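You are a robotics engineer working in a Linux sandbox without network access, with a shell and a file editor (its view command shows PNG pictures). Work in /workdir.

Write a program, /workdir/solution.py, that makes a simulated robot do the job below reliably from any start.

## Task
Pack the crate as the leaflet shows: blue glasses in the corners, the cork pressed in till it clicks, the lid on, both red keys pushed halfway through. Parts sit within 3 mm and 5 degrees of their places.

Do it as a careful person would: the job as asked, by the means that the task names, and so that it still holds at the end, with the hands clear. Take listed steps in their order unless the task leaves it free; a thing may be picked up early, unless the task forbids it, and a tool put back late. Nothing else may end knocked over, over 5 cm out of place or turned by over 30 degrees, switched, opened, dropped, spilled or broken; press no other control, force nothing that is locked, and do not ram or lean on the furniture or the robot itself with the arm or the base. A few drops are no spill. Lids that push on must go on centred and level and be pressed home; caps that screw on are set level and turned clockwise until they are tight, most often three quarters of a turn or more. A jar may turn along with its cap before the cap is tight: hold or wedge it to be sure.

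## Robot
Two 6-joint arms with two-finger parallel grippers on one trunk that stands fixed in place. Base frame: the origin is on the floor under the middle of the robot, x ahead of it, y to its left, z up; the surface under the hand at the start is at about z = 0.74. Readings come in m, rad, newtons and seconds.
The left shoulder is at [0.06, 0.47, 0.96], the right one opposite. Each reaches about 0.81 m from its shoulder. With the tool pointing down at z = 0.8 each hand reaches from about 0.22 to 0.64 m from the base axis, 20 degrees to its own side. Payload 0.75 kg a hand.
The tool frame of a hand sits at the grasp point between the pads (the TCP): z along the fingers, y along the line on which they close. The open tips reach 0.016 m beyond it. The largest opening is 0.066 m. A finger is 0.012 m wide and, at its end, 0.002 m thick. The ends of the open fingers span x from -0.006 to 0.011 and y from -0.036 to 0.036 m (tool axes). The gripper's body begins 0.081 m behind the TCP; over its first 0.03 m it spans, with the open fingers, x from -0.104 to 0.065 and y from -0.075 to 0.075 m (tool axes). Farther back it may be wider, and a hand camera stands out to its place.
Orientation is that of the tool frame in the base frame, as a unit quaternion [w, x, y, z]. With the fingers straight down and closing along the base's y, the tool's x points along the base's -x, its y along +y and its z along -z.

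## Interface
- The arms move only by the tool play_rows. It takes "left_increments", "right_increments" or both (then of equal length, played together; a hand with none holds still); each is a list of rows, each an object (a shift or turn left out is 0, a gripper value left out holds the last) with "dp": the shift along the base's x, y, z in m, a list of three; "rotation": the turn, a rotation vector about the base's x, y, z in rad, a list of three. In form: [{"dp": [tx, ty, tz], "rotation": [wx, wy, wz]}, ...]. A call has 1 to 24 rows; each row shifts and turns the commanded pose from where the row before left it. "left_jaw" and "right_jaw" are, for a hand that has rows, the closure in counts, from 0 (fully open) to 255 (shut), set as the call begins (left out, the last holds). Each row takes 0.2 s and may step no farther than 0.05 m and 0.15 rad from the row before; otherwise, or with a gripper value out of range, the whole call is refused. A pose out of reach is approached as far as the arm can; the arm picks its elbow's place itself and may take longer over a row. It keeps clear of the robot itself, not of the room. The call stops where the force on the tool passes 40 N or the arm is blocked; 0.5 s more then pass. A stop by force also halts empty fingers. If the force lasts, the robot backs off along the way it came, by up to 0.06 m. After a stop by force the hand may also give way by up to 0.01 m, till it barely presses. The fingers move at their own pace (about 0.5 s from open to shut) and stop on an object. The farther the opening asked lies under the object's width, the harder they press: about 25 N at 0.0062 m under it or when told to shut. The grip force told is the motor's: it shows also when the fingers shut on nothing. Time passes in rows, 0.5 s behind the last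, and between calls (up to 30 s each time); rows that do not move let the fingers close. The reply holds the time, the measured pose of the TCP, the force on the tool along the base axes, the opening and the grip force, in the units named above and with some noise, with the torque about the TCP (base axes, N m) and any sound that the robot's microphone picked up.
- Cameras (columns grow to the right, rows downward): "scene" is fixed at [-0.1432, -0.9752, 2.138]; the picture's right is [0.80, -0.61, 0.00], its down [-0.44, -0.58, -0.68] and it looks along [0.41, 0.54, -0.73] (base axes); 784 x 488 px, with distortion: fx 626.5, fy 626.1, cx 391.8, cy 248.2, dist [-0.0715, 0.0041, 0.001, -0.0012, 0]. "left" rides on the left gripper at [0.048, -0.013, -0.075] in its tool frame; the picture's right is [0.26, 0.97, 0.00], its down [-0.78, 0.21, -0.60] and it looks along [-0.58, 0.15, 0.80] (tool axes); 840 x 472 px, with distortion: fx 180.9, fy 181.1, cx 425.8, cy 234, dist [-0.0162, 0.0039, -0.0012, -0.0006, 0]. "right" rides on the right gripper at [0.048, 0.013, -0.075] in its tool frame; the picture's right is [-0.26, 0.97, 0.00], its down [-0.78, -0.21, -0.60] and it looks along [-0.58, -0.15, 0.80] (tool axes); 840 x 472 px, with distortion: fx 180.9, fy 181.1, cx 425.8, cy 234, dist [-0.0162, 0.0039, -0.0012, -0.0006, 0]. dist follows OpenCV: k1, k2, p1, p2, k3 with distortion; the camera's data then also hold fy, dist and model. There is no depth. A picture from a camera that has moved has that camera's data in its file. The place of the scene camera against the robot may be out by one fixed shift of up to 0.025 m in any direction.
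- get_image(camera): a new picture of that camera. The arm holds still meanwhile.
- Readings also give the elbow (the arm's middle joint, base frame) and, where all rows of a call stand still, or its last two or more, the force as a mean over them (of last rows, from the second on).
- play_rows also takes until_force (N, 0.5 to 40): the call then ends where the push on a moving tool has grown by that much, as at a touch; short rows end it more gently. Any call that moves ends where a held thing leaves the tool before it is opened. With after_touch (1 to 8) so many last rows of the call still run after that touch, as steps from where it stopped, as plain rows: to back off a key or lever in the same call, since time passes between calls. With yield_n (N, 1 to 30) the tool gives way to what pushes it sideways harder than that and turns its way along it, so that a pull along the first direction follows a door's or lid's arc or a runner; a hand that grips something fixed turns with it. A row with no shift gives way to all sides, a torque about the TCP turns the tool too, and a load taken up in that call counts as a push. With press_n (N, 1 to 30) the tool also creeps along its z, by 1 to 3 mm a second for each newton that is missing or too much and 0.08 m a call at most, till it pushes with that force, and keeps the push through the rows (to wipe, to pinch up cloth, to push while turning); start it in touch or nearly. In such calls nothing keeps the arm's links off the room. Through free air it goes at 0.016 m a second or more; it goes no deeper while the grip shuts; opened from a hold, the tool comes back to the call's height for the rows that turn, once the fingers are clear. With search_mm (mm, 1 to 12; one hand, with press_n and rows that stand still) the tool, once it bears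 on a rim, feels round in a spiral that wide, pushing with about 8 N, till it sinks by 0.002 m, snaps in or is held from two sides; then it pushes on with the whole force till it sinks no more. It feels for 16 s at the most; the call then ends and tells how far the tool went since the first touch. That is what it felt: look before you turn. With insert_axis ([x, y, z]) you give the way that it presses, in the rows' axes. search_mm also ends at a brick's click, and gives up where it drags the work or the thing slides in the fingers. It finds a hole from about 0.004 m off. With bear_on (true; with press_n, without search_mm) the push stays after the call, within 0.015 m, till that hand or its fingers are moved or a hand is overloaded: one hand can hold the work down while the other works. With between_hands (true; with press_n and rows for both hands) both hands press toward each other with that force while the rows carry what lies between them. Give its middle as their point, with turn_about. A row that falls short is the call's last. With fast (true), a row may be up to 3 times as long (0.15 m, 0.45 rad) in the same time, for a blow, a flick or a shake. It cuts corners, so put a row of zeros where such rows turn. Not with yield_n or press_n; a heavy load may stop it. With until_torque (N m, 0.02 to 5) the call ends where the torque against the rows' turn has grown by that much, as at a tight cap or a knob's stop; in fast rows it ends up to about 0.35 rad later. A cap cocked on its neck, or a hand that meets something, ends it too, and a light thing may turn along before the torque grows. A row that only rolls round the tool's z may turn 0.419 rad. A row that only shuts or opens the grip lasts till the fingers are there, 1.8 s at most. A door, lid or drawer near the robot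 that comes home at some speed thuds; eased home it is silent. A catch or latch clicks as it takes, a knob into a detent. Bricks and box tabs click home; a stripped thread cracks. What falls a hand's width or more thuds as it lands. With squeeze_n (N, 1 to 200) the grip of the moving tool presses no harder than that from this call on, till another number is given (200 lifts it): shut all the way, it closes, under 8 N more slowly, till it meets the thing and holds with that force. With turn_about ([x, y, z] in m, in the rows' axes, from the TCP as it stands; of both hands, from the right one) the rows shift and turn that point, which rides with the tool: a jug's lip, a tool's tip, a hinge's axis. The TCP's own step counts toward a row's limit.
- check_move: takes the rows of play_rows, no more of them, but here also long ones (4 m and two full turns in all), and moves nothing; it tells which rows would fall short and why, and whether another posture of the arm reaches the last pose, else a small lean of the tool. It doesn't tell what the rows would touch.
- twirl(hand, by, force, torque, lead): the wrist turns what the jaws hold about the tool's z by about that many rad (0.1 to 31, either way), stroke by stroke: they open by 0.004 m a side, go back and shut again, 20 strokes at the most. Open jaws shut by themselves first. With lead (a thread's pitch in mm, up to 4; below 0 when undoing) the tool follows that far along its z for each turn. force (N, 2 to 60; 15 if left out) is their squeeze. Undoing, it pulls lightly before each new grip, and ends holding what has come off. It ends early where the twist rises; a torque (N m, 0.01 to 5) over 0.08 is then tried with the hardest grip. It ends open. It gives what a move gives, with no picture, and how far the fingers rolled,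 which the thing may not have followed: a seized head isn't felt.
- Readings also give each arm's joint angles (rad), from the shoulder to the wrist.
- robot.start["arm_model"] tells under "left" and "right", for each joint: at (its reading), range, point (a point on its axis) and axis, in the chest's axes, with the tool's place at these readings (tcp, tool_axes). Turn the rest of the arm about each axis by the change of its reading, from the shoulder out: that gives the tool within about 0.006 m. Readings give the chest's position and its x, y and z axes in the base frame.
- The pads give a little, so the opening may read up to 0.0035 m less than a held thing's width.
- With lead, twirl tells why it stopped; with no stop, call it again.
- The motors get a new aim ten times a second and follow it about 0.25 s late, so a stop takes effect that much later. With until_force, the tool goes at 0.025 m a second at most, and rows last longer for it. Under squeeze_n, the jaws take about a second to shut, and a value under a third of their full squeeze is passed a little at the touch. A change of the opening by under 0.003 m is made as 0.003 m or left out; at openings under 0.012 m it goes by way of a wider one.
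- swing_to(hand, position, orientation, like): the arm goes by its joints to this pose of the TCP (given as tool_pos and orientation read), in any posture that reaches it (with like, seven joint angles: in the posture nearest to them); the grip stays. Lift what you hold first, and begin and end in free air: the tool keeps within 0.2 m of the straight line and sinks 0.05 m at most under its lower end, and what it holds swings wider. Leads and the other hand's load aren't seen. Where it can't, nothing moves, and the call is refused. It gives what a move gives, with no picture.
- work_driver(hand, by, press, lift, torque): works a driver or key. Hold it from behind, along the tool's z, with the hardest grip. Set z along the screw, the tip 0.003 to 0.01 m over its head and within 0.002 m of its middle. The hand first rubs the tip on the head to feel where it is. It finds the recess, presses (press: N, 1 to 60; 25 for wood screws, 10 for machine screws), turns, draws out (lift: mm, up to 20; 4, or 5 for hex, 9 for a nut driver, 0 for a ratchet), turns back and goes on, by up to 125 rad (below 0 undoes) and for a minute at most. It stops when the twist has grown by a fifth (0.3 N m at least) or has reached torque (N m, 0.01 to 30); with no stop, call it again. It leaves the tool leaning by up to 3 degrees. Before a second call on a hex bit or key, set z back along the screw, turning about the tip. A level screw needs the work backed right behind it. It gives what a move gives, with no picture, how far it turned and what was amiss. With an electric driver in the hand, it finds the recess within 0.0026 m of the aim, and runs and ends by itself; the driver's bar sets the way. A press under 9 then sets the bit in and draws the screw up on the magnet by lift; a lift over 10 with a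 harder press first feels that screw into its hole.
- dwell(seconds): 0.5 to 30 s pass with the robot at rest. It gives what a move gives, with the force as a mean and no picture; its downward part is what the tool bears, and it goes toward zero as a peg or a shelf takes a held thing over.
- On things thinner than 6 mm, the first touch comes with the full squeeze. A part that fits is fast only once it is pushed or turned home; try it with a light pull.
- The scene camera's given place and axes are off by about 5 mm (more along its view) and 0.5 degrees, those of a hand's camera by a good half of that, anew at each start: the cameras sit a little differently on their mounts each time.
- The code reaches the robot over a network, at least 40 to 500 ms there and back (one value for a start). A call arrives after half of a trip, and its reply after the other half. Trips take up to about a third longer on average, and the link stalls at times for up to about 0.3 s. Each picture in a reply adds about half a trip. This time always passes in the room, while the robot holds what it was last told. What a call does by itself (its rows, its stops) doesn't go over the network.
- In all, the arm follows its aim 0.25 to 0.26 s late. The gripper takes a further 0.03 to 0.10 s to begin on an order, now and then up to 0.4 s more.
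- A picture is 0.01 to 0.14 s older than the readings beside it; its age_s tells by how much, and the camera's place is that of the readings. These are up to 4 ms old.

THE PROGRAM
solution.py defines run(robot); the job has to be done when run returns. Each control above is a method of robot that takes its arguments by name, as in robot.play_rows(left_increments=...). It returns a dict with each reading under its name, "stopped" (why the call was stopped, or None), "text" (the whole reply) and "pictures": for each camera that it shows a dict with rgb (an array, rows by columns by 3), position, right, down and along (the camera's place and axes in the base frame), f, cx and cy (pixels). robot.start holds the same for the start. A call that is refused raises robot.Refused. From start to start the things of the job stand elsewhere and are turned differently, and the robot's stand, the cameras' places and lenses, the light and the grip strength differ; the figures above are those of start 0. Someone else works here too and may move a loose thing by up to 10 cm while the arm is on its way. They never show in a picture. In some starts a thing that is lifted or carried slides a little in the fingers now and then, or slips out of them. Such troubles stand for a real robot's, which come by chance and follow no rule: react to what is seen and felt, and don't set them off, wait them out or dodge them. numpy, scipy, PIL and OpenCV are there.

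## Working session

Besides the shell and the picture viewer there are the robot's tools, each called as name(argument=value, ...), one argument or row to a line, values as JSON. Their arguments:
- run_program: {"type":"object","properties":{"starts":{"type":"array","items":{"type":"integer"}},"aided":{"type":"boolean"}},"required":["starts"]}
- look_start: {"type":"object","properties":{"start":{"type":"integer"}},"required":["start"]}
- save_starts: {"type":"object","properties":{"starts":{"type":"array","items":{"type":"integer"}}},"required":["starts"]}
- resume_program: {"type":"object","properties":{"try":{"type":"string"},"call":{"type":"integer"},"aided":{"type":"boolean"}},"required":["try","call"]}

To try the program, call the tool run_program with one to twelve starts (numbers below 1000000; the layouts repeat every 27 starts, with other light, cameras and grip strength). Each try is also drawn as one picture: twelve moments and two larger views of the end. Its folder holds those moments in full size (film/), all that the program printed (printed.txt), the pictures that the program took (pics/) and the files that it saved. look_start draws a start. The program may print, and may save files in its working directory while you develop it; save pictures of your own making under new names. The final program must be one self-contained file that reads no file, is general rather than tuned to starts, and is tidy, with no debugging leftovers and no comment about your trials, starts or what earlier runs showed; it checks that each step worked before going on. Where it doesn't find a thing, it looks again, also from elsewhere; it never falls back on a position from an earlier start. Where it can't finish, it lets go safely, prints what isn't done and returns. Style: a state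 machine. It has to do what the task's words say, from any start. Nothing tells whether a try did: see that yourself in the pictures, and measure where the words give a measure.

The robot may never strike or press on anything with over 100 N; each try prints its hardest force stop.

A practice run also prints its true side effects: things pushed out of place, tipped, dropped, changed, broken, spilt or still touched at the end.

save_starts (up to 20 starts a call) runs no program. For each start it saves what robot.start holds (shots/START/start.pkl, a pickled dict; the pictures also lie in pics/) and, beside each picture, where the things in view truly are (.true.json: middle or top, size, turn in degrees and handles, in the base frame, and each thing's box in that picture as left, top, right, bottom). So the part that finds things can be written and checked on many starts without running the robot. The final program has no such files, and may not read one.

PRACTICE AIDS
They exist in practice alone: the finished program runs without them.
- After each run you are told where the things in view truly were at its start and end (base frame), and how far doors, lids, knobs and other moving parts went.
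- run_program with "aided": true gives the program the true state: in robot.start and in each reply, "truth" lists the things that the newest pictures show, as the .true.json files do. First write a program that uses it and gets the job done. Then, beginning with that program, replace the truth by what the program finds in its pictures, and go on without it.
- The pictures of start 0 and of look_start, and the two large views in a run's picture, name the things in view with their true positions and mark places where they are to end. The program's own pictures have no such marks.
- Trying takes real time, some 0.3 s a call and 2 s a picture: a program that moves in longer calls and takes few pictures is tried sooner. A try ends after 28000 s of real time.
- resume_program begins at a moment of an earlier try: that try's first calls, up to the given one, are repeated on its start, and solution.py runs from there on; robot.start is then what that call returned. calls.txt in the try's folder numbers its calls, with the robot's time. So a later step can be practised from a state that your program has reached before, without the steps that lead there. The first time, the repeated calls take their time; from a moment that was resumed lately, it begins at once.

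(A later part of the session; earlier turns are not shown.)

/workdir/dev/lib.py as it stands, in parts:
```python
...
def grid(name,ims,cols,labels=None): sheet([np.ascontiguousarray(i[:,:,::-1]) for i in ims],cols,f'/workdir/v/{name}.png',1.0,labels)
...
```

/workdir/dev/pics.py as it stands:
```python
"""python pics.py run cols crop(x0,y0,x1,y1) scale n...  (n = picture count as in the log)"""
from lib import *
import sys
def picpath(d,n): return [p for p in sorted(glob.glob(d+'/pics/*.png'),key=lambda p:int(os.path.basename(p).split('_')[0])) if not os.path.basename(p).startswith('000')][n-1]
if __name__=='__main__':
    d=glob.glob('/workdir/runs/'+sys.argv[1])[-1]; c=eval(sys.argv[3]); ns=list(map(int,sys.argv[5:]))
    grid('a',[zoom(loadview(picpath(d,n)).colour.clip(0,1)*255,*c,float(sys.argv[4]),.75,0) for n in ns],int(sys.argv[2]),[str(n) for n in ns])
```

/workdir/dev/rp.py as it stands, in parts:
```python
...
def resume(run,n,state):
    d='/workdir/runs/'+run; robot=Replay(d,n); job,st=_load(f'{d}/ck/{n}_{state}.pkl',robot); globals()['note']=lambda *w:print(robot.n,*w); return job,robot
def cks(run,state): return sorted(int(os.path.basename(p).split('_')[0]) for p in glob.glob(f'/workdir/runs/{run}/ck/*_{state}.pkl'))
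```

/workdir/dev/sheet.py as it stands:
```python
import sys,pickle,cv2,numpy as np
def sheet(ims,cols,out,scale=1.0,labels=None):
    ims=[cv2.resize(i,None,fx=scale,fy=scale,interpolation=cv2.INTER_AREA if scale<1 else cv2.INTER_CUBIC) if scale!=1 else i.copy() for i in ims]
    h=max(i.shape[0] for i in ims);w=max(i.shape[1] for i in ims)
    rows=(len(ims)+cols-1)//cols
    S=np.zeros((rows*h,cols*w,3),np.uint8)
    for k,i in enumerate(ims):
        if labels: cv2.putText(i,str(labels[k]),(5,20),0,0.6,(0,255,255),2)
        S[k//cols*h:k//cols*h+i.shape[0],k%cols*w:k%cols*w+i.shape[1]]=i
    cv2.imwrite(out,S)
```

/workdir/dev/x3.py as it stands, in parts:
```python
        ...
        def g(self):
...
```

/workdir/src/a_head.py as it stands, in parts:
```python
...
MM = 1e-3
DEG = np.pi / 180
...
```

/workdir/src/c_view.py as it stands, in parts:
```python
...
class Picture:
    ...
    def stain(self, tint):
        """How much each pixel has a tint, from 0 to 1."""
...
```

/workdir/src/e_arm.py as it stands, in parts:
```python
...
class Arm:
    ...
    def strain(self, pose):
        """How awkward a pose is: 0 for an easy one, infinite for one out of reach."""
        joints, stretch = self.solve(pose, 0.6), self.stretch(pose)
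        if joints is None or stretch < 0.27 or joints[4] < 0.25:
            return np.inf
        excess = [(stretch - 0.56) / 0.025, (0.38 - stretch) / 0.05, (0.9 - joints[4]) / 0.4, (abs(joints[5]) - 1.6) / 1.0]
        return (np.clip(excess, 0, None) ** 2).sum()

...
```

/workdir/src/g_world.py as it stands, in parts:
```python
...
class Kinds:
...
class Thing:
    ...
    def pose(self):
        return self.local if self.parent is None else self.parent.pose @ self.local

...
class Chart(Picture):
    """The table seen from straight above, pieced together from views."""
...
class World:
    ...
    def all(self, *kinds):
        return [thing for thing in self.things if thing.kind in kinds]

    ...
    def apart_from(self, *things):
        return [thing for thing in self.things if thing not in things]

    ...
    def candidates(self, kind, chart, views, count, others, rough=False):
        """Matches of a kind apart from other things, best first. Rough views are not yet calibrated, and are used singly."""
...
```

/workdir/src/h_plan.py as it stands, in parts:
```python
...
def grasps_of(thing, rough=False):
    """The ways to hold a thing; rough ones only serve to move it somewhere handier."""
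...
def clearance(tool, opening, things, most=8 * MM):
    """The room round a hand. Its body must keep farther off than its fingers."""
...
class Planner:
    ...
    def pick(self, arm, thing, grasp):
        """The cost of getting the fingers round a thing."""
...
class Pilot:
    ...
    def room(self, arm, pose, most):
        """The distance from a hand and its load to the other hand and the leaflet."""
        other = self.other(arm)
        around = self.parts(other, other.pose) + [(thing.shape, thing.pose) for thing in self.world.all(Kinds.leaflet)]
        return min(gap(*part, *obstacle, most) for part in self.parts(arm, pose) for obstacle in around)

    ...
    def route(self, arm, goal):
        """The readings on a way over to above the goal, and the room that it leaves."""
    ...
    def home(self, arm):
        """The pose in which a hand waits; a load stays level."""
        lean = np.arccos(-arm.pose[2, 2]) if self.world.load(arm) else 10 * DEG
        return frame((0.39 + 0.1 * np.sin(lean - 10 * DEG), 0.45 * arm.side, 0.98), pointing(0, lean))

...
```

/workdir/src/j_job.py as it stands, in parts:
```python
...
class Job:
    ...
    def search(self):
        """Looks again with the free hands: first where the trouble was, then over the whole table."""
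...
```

```bash
cd /workdir; grep "found\|refind\|leaflet" runs/016_start0/log.txt | head -30; awk '$1>=385' runs/016_start0/log.txt | cut -c1-170 | head -60; echo; awk '$1>=422' runs/016_start9/log.txt | cut -c1-200 | head -50
```

```text
  54  25  121 refind rack [76.1 75.6 51.8 51.7 34.6] [527.4 328.6 738.2]
  54  25  121 leaflet 0.7 [677.3 189.2 743.9]
  54  25  121 found lid 0.67 0.98 [729.7 -229.2 755.9] 1
  54  25  121 found blue glass 0.57 0.77 [546.0 -137.5 779.4] 0
  54  25  121 found blue glass 0.55 0.73 [514.9 -332.7 780.7] 1
  54  25  121 found blue glass 0.52 0.86 [526.0 -267.1 780.1] 0
  54  25  121 found orange glass 0.64 0.86 [480.3 -126.6 780.0] 1
  54  25  121 found orange glass 0.64 0.88 [447.9 -323.0 781.0] 1
  54  25  121 found orange glass 0.59 0.93 [470.1 -192.6 778.5] 0
  54  25  121 found orange glass 0.54 0.92 [459.2 -258.4 778.3] 0
  54  25  121 found flask 0.59 0.72 [434.2 403.2 777.2] 1
  54  25  121 found key 0.75 0.97 [601.8 101.2 747.6] 0
  54  25  121 found key 0.72 0.97 [470.9 277.5 755.5] 0
  54  25  121 found cork 0.72 0.96 [314.9 408.8 748.0] 3
 385 105  706   compare 74/141 79/608 [-1.4 0.6 -1.5 -0.8 -1.8 -0.0] [-0.4 -0.1 -0.4 0.2 0.1 0.0] [0.0 0.0 0.0 0.0 0.0 0.0]
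 385 105  706   check blue glass True [-1.1 0.5 -0.8 -1.0 -1.9 -0.0]
 385 105  706   TRUE blue cordial glass [52.0 -54.1 43.0] yaw -11.0 tilt 0 crate [-3.8 7.2 0.3]
 385 105  706 trouble: no blue glass is in sight
 407 113  749   track crate 0.75 tint 0.93 1399 [-0.6 -0.2 0.9] [-0.1 -0.2 0.1]
 407 113  749   track rack 0.77 tint 1.0 1367 [1.0 -0.3 3.5] [0.9 0.7 0.3]
 407 113  749   track lid 0.72 tint 0.98 497 [0.1 0.2 1.1] [-0.0 0.1 -0.1]
 407 113  749   track orange glass 0.61 tint 0.86 384 [-0.6 0.0 -0.2] [0.3 1.0 -0.0]
 407 113  749   track orange glass 0.55 tint 0.95 292 [-1.3 0.5 -1.8] [0.3 0.4 -0.0]
 407 113  749   track orange glass 0.58 tint 0.97 240 [-1.3 -0.3 -0.5] [-0.2 -0.1 -0.0]
 407 113  749   track orange glass 0.53 tint 0.99 265 [-2.2 0.9 2.1] [-0.2 0.2 0.0]
 407 113  749   track key 0.69 0.56 tint 0.94 99 [0.2 -0.6 -2.6] [-0.6 1.1 -0.4]
 407 113  749   track key 0.66 0.6 tint 0.99 73 [2.0 1.4 -0.3] [-1.6 -0.4 -0.8]
 407 113  749 trouble: no blue glass is in sight
 427 121  793   track crate 0.76 tint 0.89 1305 [-0.4 0.2 -0.4] [0.0 0.2 0.1]
 427 121  793   track rack 0.73 tint 0.99 1238 [-0.1 0.5 0.3] [0.3 0.3 0.0]
 427 121  793   track orange glass 0.61 tint 0.86 380 [-0.1 0.5 -0.2] [0.2 0.0 -0.0]
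 427 121  793   track orange glass 0.56 tint 0.94 257 [1.1 -0.6 -0.0] [-0.3 -0.9 0.0]
 427 121  793   track orange glass 0.62 tint 0.97 337 [-0.2 0.7 2.0] [0.4 -0.2 0.0]
 427 121  793   track orange glass 0.55 tint 0.96 357 [-0.1 -0.3 0.6] [-0.3 -0.2 0.0]
 427 121  793   track key 0.77 0.65 tint 0.94 112 [-0.1 -0.1 -0.1] [-0.9 0.8 0.1]
 427 121  793   track key 0.7 0.65 tint 0.97 93 [-0.1 -0.2 -0.3] [-0.4 -1.0 1.0]
 427 121  793 trouble: no blue glass is in sight
 448 129  838   track crate 0.77 tint 0.86 1121 [-0.2 -0.1 -0.1] [0.0 -0.1 -0.1]
 448 129  838   track rack 0.73 tint 1.0 1177 [0.3 -0.4 -0.2] [-0.8 -1.2 0.1]
 448 129  838   track lid 0.65 tint 0.98 500 [0.8 -1.1 -2.0] [0.0 -0.2 0.2]
 448 129  838   track orange glass 0.65 tint 0.87 358 [0.9 -0.0 1.0] [0.2 -0.9 -0.0]
 448 129  838   track orange glass 0.63 tint 0.92 201 [1.9 0.5 0.9] [0.0 0.0 0.0]
 448 129  838   track orange glass 0.6 tint 0.95 332 [-0.5 -0.5 0.6] [-0.3 0.2 0.0]
 448 129  838   track orange glass 0.55 tint 0.93 287 [-0.2 0.4 0.4] [0.2 -0.6 0.0]
 448 129  838   track key 0.71 0.64 tint 0.96 115 [-0.4 0.6 1.7] [-1.8 -0.1 0.7]
 448 129  838   track key 0.76 0.71 tint 0.95 63 [-1.0 -0.7 0.9] [0.0 0.7 -0.0]
 448 129  838 trouble: no blue glass is in sight
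 468 137  883   track crate 0.72 tint 0.87 1356 [0.2 -0.2 0.5] [-0.0 -0.0 -0.0]
 468 137  883   track rack 0.78 tint 0.99 1379 [-0.1 -0.6 -0.1] [0.3 0.5 -0.2]
 468 137  883   track lid 0.7 tint 0.97 456 [-2.0 2.0 4.1] [0.8 0.2 0.1]
 468 137  883   track orange glass 0.61 tint 0.84 284 [1.5 -0.5 -1.7] [-0.1 -0.3 -0.0]
 468 137  883   track orange glass 0.56 tint 0.97 222 [0.1 -0.3 -1.2] [0.7 -1.0 0.0]
 468 137  883   track orange glass 0.55 tint 0.91 322 [2.1 0.2 -2.0] [-0.1 0.5 0.0]
 468 137  883   track orange glass 0.49 tint 0.99 174 [1.1 -1.0 -2.5] [-0.3 0.1 -0.0]
 468 137  883   track key 0.71 0.58 tint 0.97 106 [0.7 -0.7 1.7] [0.1 0.4 0.1]
 468 137  883   track key 0.59 0.57 tint 0.97 108 [-0.0 -0.5 0.6] [-0.6 -1.1 -0.0]
 468 137  883 trouble: no blue glass is in sight
 489 145  930   track crate 0.77 tint 0.9 1553 [-0.2 0.7 -0.5] [0.3 0.1 -0.1]
 489 145  930   track rack 0.77 tint 1.0 1091 [0.6 1.7 -1.7] [0.1 -0.5 -0.0]
 489 145  930   track lid 0.68 tint 0.98 467 [0.4 0.9 -1.4] [-1.0 0.0 -0.3]
 489 145  930   track orange glass 0.61 tint 0.9 330 [-0.5 0.2 1.2] [-0.3 -1.1 -0.0]
 489 145  930   track orange glass 0.64 tint 0.88 264 [0.2 2.1 1.0] [-0.2 1.1 0.0]
 489 145  930   track orange glass 0.56 tint 0.92 357 [0.9 1.2 2.2] [-0.0 0.1 0.0]
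 489 145  930   track orange glass 0.64 tint 0.94 402 [3.2 2.1 1.5] [0.4 -0.3 0.0]
 489 145  930   track key 0.75 0.67 tint 0.97 124 [-1.1 1.3 0.3] [-0.9 -0.2 -0.4]
 489 145  930   track key 0.73 0.62 tint 0.86 110 [0.2 0.9 0.9] [-0.5 1.8 0.2]
 489 145  930 trouble: no blue glass is in sight
 490 145  939 not done: the blue glass is not in its place
 490 145  939 not done: the orange glass is not in its place
 490 145  939 not done: the orange glass is not in its place
 490 145  939 not done: the orange glass is not in its place
 490 145  939 not done: the orange glass is not in its place
 490 145  939 not done: the lid is not in its place
 490 145  939 not done: the key is not in its place

 422 110  836   compare 68/147 77/542 [0.8 -1.0 -1.4 -0.9 -1.5 -0.0] [-0.1 -0.2 -0.2 0.1 0.1 -0.0] [0.0 0.0 0.0 0.0 0.0 0.0]
 422 110  836   check blue glass True [2.0 -0.9 -0.9 -1.0 -1.6 -0.0]
 422 110  836   TRUE blue cordial glass [55.0 -55.0 43.0] yaw 0.0 tilt 0 crate [1.2 -0.5 -0.6]
 422 110  836 take blue glass right 0.0 [536.9 -316.5 779.3] lean 0 stretch 0.513 to [252.6 -56.0 747.5]
 426 111  844   track blue glass 0.74 tint 0.73 100 [-0.4 0.9 -0.9] [0.3 0.5 -0.0]
 428 112  847   track blue glass 0.75 tint 0.74 245 [-0.0 0.3 -0.1] [0.3 0.2 -0.0]
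 432 112  854   shut [-0.6 0.4 -0.7 0.1 -0.5 -0.1] opening 40.3
 433 112  857 trouble: the right arm was stopped: stopped in row 7 (right hand): the held thing left the tool; the commanded pose is now the measured one
 442 114  872   track lid 0.8 tint 0.96 271 [0.9 0.8 -0.3] [0.2 -0.0 0.1]
 442 114  872   track orange glass 0.61 tint 0.96 72 [0.7 0.3 0.4] [-0.4 0.6 -0.0]
 442 114  872   track orange glass 0.72 tint 0.98 106 [2.7 1.2 -0.5] [0.2 -0.1 -0.0]
 442 114  872   track orange glass 0.7 tint 0.93 116 [1.5 1.1 -0.7] [-0.2 0.6 -0.0]
 442 114  872   track orange glass 0.66 tint 0.62 80 [1.4 2.1 -2.6] [0.6 0.3 0.0]
 442 114  872 trouble: no blue glass is in sight
 463 122  918   track crate 0.71 tint 0.94 1324 [0.4 -0.4 -0.0] [-0.0 -0.0 0.1]
 463 122  918   track rack 0.81 tint 0.97 1292 [-0.1 -0.8 -1.3] [-0.2 -0.5 -0.2]
 463 122  918   track lid 0.8 tint 0.97 502 [-0.5 -0.5 0.7] [-0.3 -0.1 -0.2]
 463 122  918   track orange glass 0.6 tint 0.88 342 [-1.0 -1.7 0.2] [-1.0 0.1 -0.0]
 463 122  918   track orange glass 0.68 tint 0.98 314 [-1.1 -1.4 0.4] [-0.9 -0.2 -0.0]
 463 122  918   track orange glass 0.61 tint 0.99 349 [-0.9 -0.7 0.7] [-0.3 -0.6 0.0]
 463 122  918   track orange glass 0.59 tint 0.98 294 [-0.5 -2.2 3.8] [-1.0 -0.3 -0.0]
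 463 122  918   track key 0.75 0.57 tint 1.0 96 [-0.1 -0.6 1.8] [-0.6 -1.2 0.2]
 463 122  918   track key 0.74 0.53 tint 0.94 104 [-2.8 -1.2 1.8] [10.2 3.9 13.4]
 463 122  918 trouble: no blue glass is in sight
 483 130  966   track crate 0.73 tint 0.94 1129 [0.1 0.1 0.1] [0.1 0.1 0.1]
 483 130  966   track rack 0.82 tint 0.99 1203 [-0.1 -0.1 -0.4] [-0.1 0.2 -0.1]
 483 130  966   track lid 0.78 tint 0.98 514 [0.2 -0.2 -0.6] [0.2 0.1 0.2]
 483 130  966   track orange glass 0.67 tint 0.88 381 [0.1 0.8 0.7] [0.9 0.0 0.0]
 483 130  966   track orange glass 0.6 tint 0.97 381 [0.7 0.5 0.5] [0.2 -0.1 -0.0]
 483 130  966   track orange glass 0.57 tint 0.98 251 [0.9 -0.1 -1.2] [0.4 0.4 0.0]
 483 130  966   track orange glass 0.67 tint 0.98 199 [1.2 0.1 0.3] [0.2 -0.0 0.0]
 483 130  966   track key 0.78 0.61 tint 0.97 79 [0.1 0.1 -0.3] [-0.7 -0.9 -0.0]
 483 130  966   track key 0.72 0.56 tint 0.94 113 [-0.9 -1.2 1.0] [-1.0 2.3 0.4]
 483 130  966 trouble: no blue glass is in sight
 503 138 1013   track crate 0.74 tint 0.98 1346 [0.2 0.0 -0.3] [-0.0 -0.3 -0.2]
 503 138 1013   track rack 0.8 tint 0.97 1308 [0.1 0.0 1.0] [0.4 0.1 -0.0]
 503 138 1013   track lid 0.78 tint 0.98 440 [0.1 0.9 0.7] [-0.1 -0.3 -0.2]
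 503 138 1013   track orange glass 0.61 tint 0.9 319 [0.0 -0.7 -0.9] [-0.8 -0.1 -0.0]
 503 138 1013   track orange glass 0.6 tint 0.92 303 [-0.9 0.3 -1.4] [-0.2 0.2 0.0]
 503 138 1013   track orange glass 0.55 tint 0.99 216 [-1.2 -0.1 -0.3] [-0.5 0.3 -0.0]
 503 138 1013   track orange glass 0.61 tint 0.97 293 [-1.7 -0.5 -1.0] [-0.9 0.6 -0.0]
 503 138 1013   track key 0.75 0.59 tint 0.99 69 [-0.7 -0.7 -0.2] [-1.0 -0.4 -0.5]
 503 138 1013   track key 0.76 0.69 tint 0.98 98 [1.0 0.8 -0.9] [-0.3 -0.4 0.2]
 503 138 1013 trouble: no blue glass is in sight
 523 146 1063   track crate 0.76 tint 0.97 1537 [0.3 0.2 0.9] [0.0 0.2 0.1]
 523 146 1063   track rack 0.81 tint 1.0 1026 [-0.2 -0.5 -0.9] [-0.5 -0.1 0.1]
 523 146 1063   track lid 0.77 tint 0.98 423 [0.1 -0.7 -0.2] [0.2 0.3 0.4]
 523 146 1063   track orange glass 0.65 tint 0.89 369 [0.6 1.2 1.2] [1.0 0.3 0.0]
 523 146 1063   track orange glass 0.62 tint 0.97 364 [1.4 0.1 0.5] [0.4 -0.5 -0.0]
 523 146 1063   track orange glass 0.66 tint 0.97 383 [1.4 1.2 2.0] [1.3 0.1 0.0]
```

View /workdir/runs/016_start9/film.png

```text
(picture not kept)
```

```bash
cd /workdir/dev; ls ../runs/016_start9/ck | grep search; ls ../runs/016_start0/ck | grep search; cat > k3.py <<'E'
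from rp import *
import lib
ims=[]
for run,n in (('016_start9',cks('016_start9','search')[0]),('016_start9',cks('016_start9','search')[1]),('016_start0',cks('016_start0','search')[0])):
    job,robot=resume(run,n,'search')
    lib.note=lambda *w:0
    def fm(places,views):
        chart=Chart(views); kind=Kinds.blue
        ms=job.world.candidates(kind,chart,views,4,job.world.things)
        print(run,n,len(views),[(round(m.support,2),round(float(m.tint),2),(m.pose[:3,3]/MM).round()) for m in ms])
        im=(chart.colour.clip(0,1)**.8*255).astype(np.uint8); st=(np.dstack([chart.stain(kind.tint)]*3)*255).astype(np.uint8)
        ims.extend([cv2.resize(i[50:200,50:250],None,fx=3,fy=3) for i in (im,st)])
    job.scout.find_missing=fm
    job.search()
grid('a',ims,2)
E
python k3.py 2>&1 | grep -v track
```

```text
435_search.pkl
442_search.pkl
463_search.pkl
483_search.pkl
503_search.pkl
386_search.pkl
407_search.pkl
427_search.pkl
448_search.pkl
468_search.pkl
016_start9 435 2 [(np.float64(0.41), 0.0, array([ 483., -514.,  745.])), (np.float64(0.37), 0.0, array([ 529., -488.,  745.])), (np.float64(0.3), 0.0, array([ 443., -459.,  742.])), (np.float64(0.0), 0.0, array([468., -39., 744.]))]
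016_start9 442 8 [(np.float64(0.51), 0.0, array([ 465., -516.,  745.])), (np.float64(0.43), 0.0, array([564., 504., 747.])), (np.float64(0.38), 0.0, array([570., 539., 737.])), (np.float64(0.24), 0.0, array([452., 503., 743.]))]
016_start0 386 8 [(np.float64(0.42), 0.0, array([ 480., -461.,  744.])), (np.float64(0.39), 0.0, array([547., 515., 742.])), (np.float64(0.31), 0.0, array([778., 435., 745.])), (np.float64(0.3), 0.0, array([546., 556., 744.]))]
```

View /workdir/v/a.png

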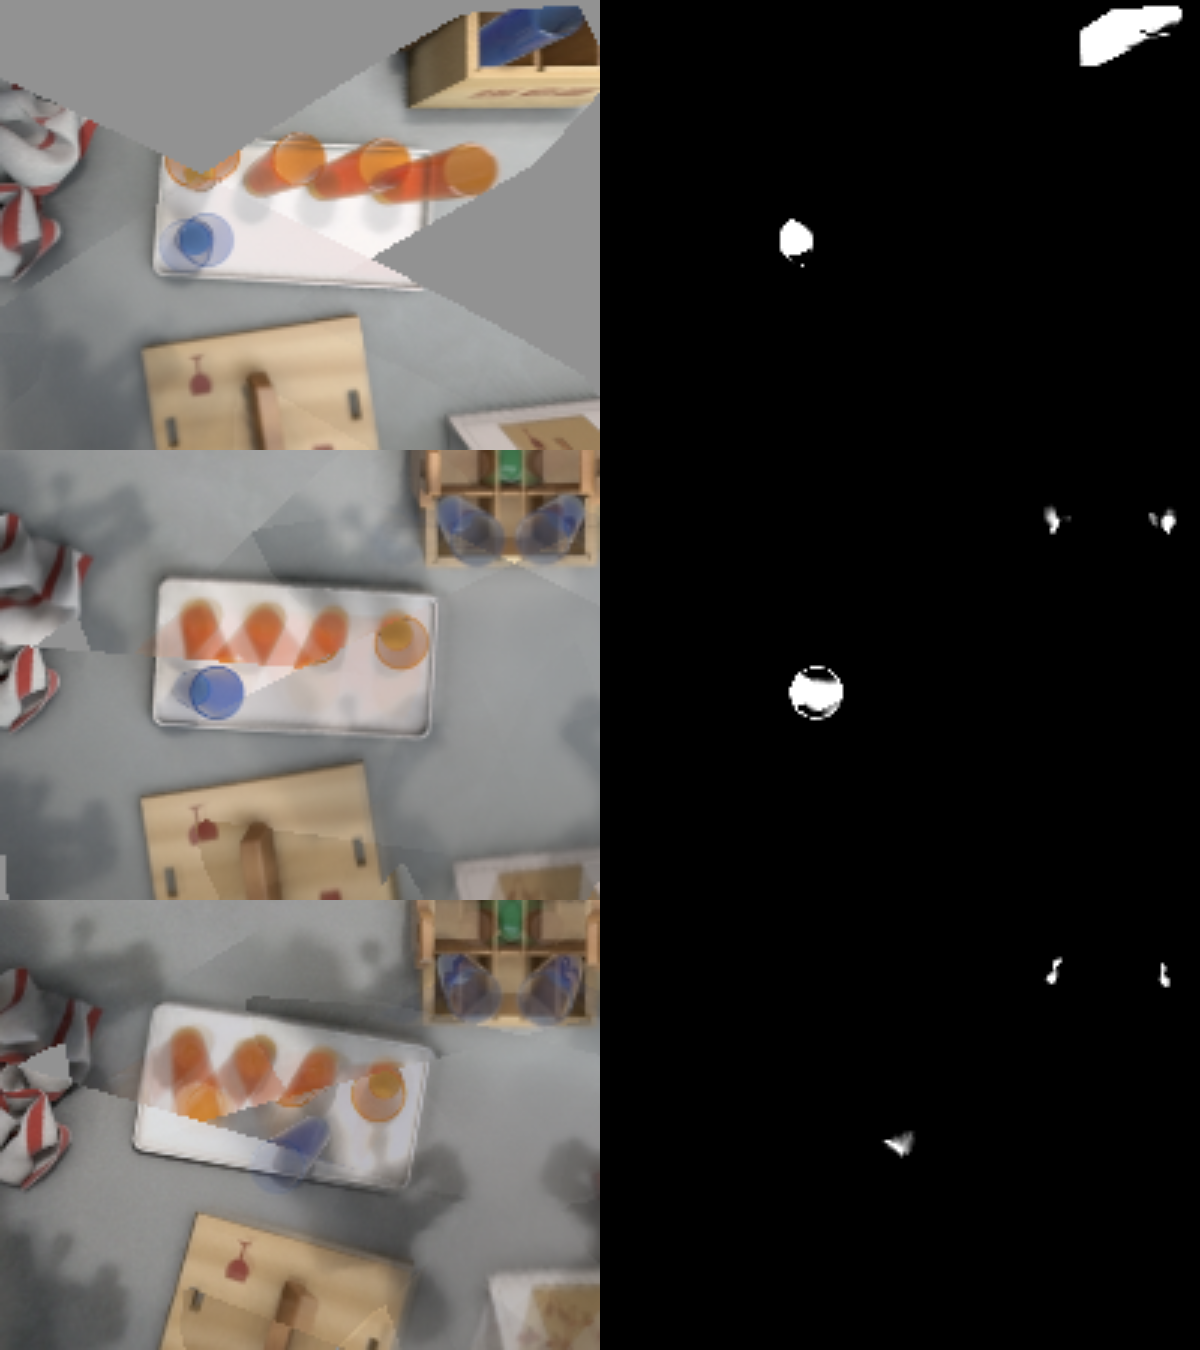

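```bash
cd /workdir/dev; grep "found\|rack" ../runs/016_start10/log.txt | head -40; ls ../runs/016_start10/ck | sort -n | tail -12; cat > k3.py <<'E'
from rp import *
import lib
job,robot=resume('016_start10',637,'choose')
np.set_printoptions(precision=3,suppress=True)
for t in job.world.things:
    if t.kind in (Kinds.key,Kinds.rack,Kinds.leaflet,Kinds.tray): print(t.kind.name,t.pose[:3],t.parent and t.parent.kind.name)
key=[t for t in job.world.all(Kinds.key) if not t.place][0]
for arm in job.arms:
    print(arm.hand,arm.pose[:3],arm.joints)
    r=[(job.planner.pick(arm,key,g),arm.strain(key.pose@g.pose),clearance(key.pose@g.pose,g.opening,job.world.apart_from(key)),np.arccos(-(key.pose@g.pose)[2,2])/DEG,g.width) for g in grasps_of(key,True)]
    print(np.array(sorted([x for x in r if np.isfinite(x[1])],key=lambda x:-x[2])[:6]))
for arm in job.arms:
    print(arm.hand,job.pilot.room(arm,arm.pose,.05),job.pilot.route(arm,job.pilot.home(arm))[0])
job,robot=resume('016_start10',639,'search')
for arm in job.arms:
    print(arm.hand,arm.pose[:3,3],job.pilot.room(arm,arm.pose,.05),job.pilot.route(arm,job.pilot.home(arm))[0])
E
python k3.py 2>&1
```

```text
  38  17   86 refind rack [69.5 69.4 39.3 39.2 34.0] [573.0 202.2 739.8]
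  38  17   86 found lid 0.81 1.0 [763.6 -310.8 754.1] 0
  38  17   86 found blue glass 0.67 0.89 [588.5 -232.1 777.6] 0
  38  17   86 found blue glass 0.61 0.71 [588.5 -298.3 777.4] 0
  38  17   86 found blue glass 0.61 0.76 [587.9 -430.2 779.3] 1
  38  17   86 found blue glass 0.61 0.64 [588.5 -364.1 778.4] 0
  38  17   86 found orange glass 0.62 0.91 [522.5 -298.4 778.6] 0
  38  17   86 found orange glass 0.62 0.88 [521.5 -231.3 778.0] 1
  38  17   86 found orange glass 0.58 0.87 [521.7 -430.7 778.1] 1
  38  17   86 found orange glass 0.58 0.87 [522.7 -364.9 779.5] 1
  38  17   86 found flask 0.52 0.83 [469.8 290.1 778.0] 1
  38  17   86 found key 0.71 0.95 [650.3 361.0 748.0] 1
  38  17   86 found key 0.69 0.99 [591.7 73.2 743.5] 91
  38  17   86 found cork 0.63 0.99 [387.4 245.9 750.3] 2
  42  18  115   track crate 0.77 tint 0.97 424 [0.5 -0.3 -0.0] [-0.0 -0.2 0.0]
  44  19  117   track crate 0.76 tint 0.98 826 [-0.2 0.3 0.1] [0.2 0.0 0.1]
  56  20  139   track crate 0.81 tint 0.99 426 [1.9 0.4 0.5] [0.0 -0.0 -0.1]
  71  25  176   track rack 0.74 tint 0.8 665 [0.4 0.3 -1.0] [0.0 -0.2 -0.2]
  73  26  178   track rack 0.71 tint 0.69 1345 [-0.2 -0.3 0.0] [0.1 -0.0 0.1]
 108  35  233   track rack 0.76 tint 0.89 648 [2.2 -0.0 -0.2] [-0.0 0.1 0.2]
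 110  36  235   track rack 0.73 tint 0.8 1314 [-0.0 -0.1 0.2] [0.1 -0.0 0.0]
 145  45  294   track rack 0.76 tint 0.97 559 [1.8 -0.4 -0.4] [0.1 0.1 -0.1]
 147  46  296   track rack 0.74 tint 0.93 1236 [-0.2 0.4 0.5] [-0.0 -0.1 0.0]
 176  54  340 take rack left 0.0 [576.9 202.1 750.4] lean 10 stretch 0.555 to [557.4 212.2 739.0]
 182  55  356   track rack 0.77 tint 0.91 523 [-0.3 -0.3 -0.1] [-0.1 -0.0 -0.1]
 184  56  359   track rack 0.75 tint 0.84 1126 [0.1 0.1 0.2] [-0.1 -0.0 -0.0]
 196  57  378   track rack 0.8 tint 0.97 442 [-1.0 1.0 -1.0] [0.6 0.3 -0.5]
 196  57  378 take rack left 0.0 [557.0 214.3 751.3] lean 0 stretch 0.549 to [537.4 224.4 740.0]
 199  58  385   track rack 0.76 tint 0.91 500 [0.4 -0.2 -1.4] [0.0 -0.1 -0.2]
 201  59  387   track rack 0.74 tint 0.85 1097 [0.0 -0.0 0.4] [-0.0 -0.0 -0.0]
 212  60  405   track rack 0.8 tint 0.97 439 [-1.2 0.3 -0.9] [0.6 0.2 -0.0]
 215  61  411   track rack 0.75 tint 1.0 510 [0.6 0.1 -1.5] [-0.1 -0.4 -0.1]
 217  62  413   track rack 0.72 tint 1.0 1187 [-0.2 0.2 0.4] [0.1 0.0 0.0]
 254  71  478   track flask 0.67 tint 0.8 98 [-0.1 -0.2 -1.7] [0.2 -0.1 0.0]
 256  72  481   track flask 0.66 tint 0.77 213 [0.3 -0.4 -1.8] [-0.2 1.8 -0.0]
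 294  81  544   track cork 0.77 tint 1.0 39 [-1.6 0.3 1.3] [-0.6 1.1 0.0]
 296  82  547   track cork 0.76 tint 1.0 80 [-0.5 -0.3 -0.1] [0.2 0.7 -0.0]
 328  89  602   track blue glass 0.71 tint 0.56 100 [-0.7 1.3 0.1] [0.6 -0.1 -0.0]
 330  90  604   track blue glass 0.7 tint 0.63 246 [0.0 0.1 -0.1] [0.0 -0.1 0.0]
 356  94  646   track blue glass 0.74 tint 0.55 100 [-0.4 0.6 0.2] [0.1 0.3 -0.0]
637_recover.pkl
638_search.pkl
639_recover.pkl
639_search.pkl
640_recover.pkl
640_search.pkl
641_recover.pkl
641_search.pkl
642_recover.pkl
642_search.pkl
643_finish.pkl
643_recover.pkl
rack [[ 1.    -0.013 -0.006  0.536]
 [ 0.013  1.     0.     0.225]
 [ 0.006 -0.     1.     0.739]] None
leaflet [[ 0.998  0.06   0.003  0.747]
 [-0.06   0.998 -0.     0.078]
 [-0.003 -0.     1.     0.743]] None
key [[ 1.     0.006 -0.001  0.314]
 [-0.006  1.    -0.003 -0.095]
 [ 0.001  0.003  1.     0.837]] crate
key [[-0.009 -0.874  0.486  0.592]
 [-0.006  0.486  0.874  0.073]
 [-1.     0.006 -0.009  0.744]] None
tray [[ 1.    -0.001  0.     0.555]
 [ 0.001  1.     0.    -0.331]
 [ 0.     0.     1.     0.74 ]] None
left [[-0.015 -1.     0.005  0.313]
 [-0.985  0.014 -0.172 -0.072]
 [ 0.171 -0.007 -0.985  0.875]] [-1.12   0.877  0.805 -0.051  1.297 -2.644]
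[[   inf  1.065 -0.    24.555  0.016]
 [   inf  0.649 -0.    24.686  0.016]
 [   inf  0.644 -0.    24.838  0.016]
 [   inf  1.043 -0.    25.002  0.016]
 [   inf  1.125 -0.001 29.454  0.016]
 [   inf  0.392 -0.001 29.554  0.016]]
right [[-0.575  0.665  0.477  0.161]
 [ 0.518  0.747 -0.418 -0.158]
 [-0.634  0.007 -0.773  0.89 ]] [ 1.547  0.334  1.877 -0.505  1.443  2.44 ]
[]
left 0.03583029077769202 0.025
right 0.03583029077769208 -0.0027398449154417
left [ 0.313 -0.073  0.892] 0.03524600717491454 0.025
right [ 0.161 -0.158  0.89 ] 0.03524600717491448 -0.005532818820923643
```

View /workdir/runs/016_start10/film.png

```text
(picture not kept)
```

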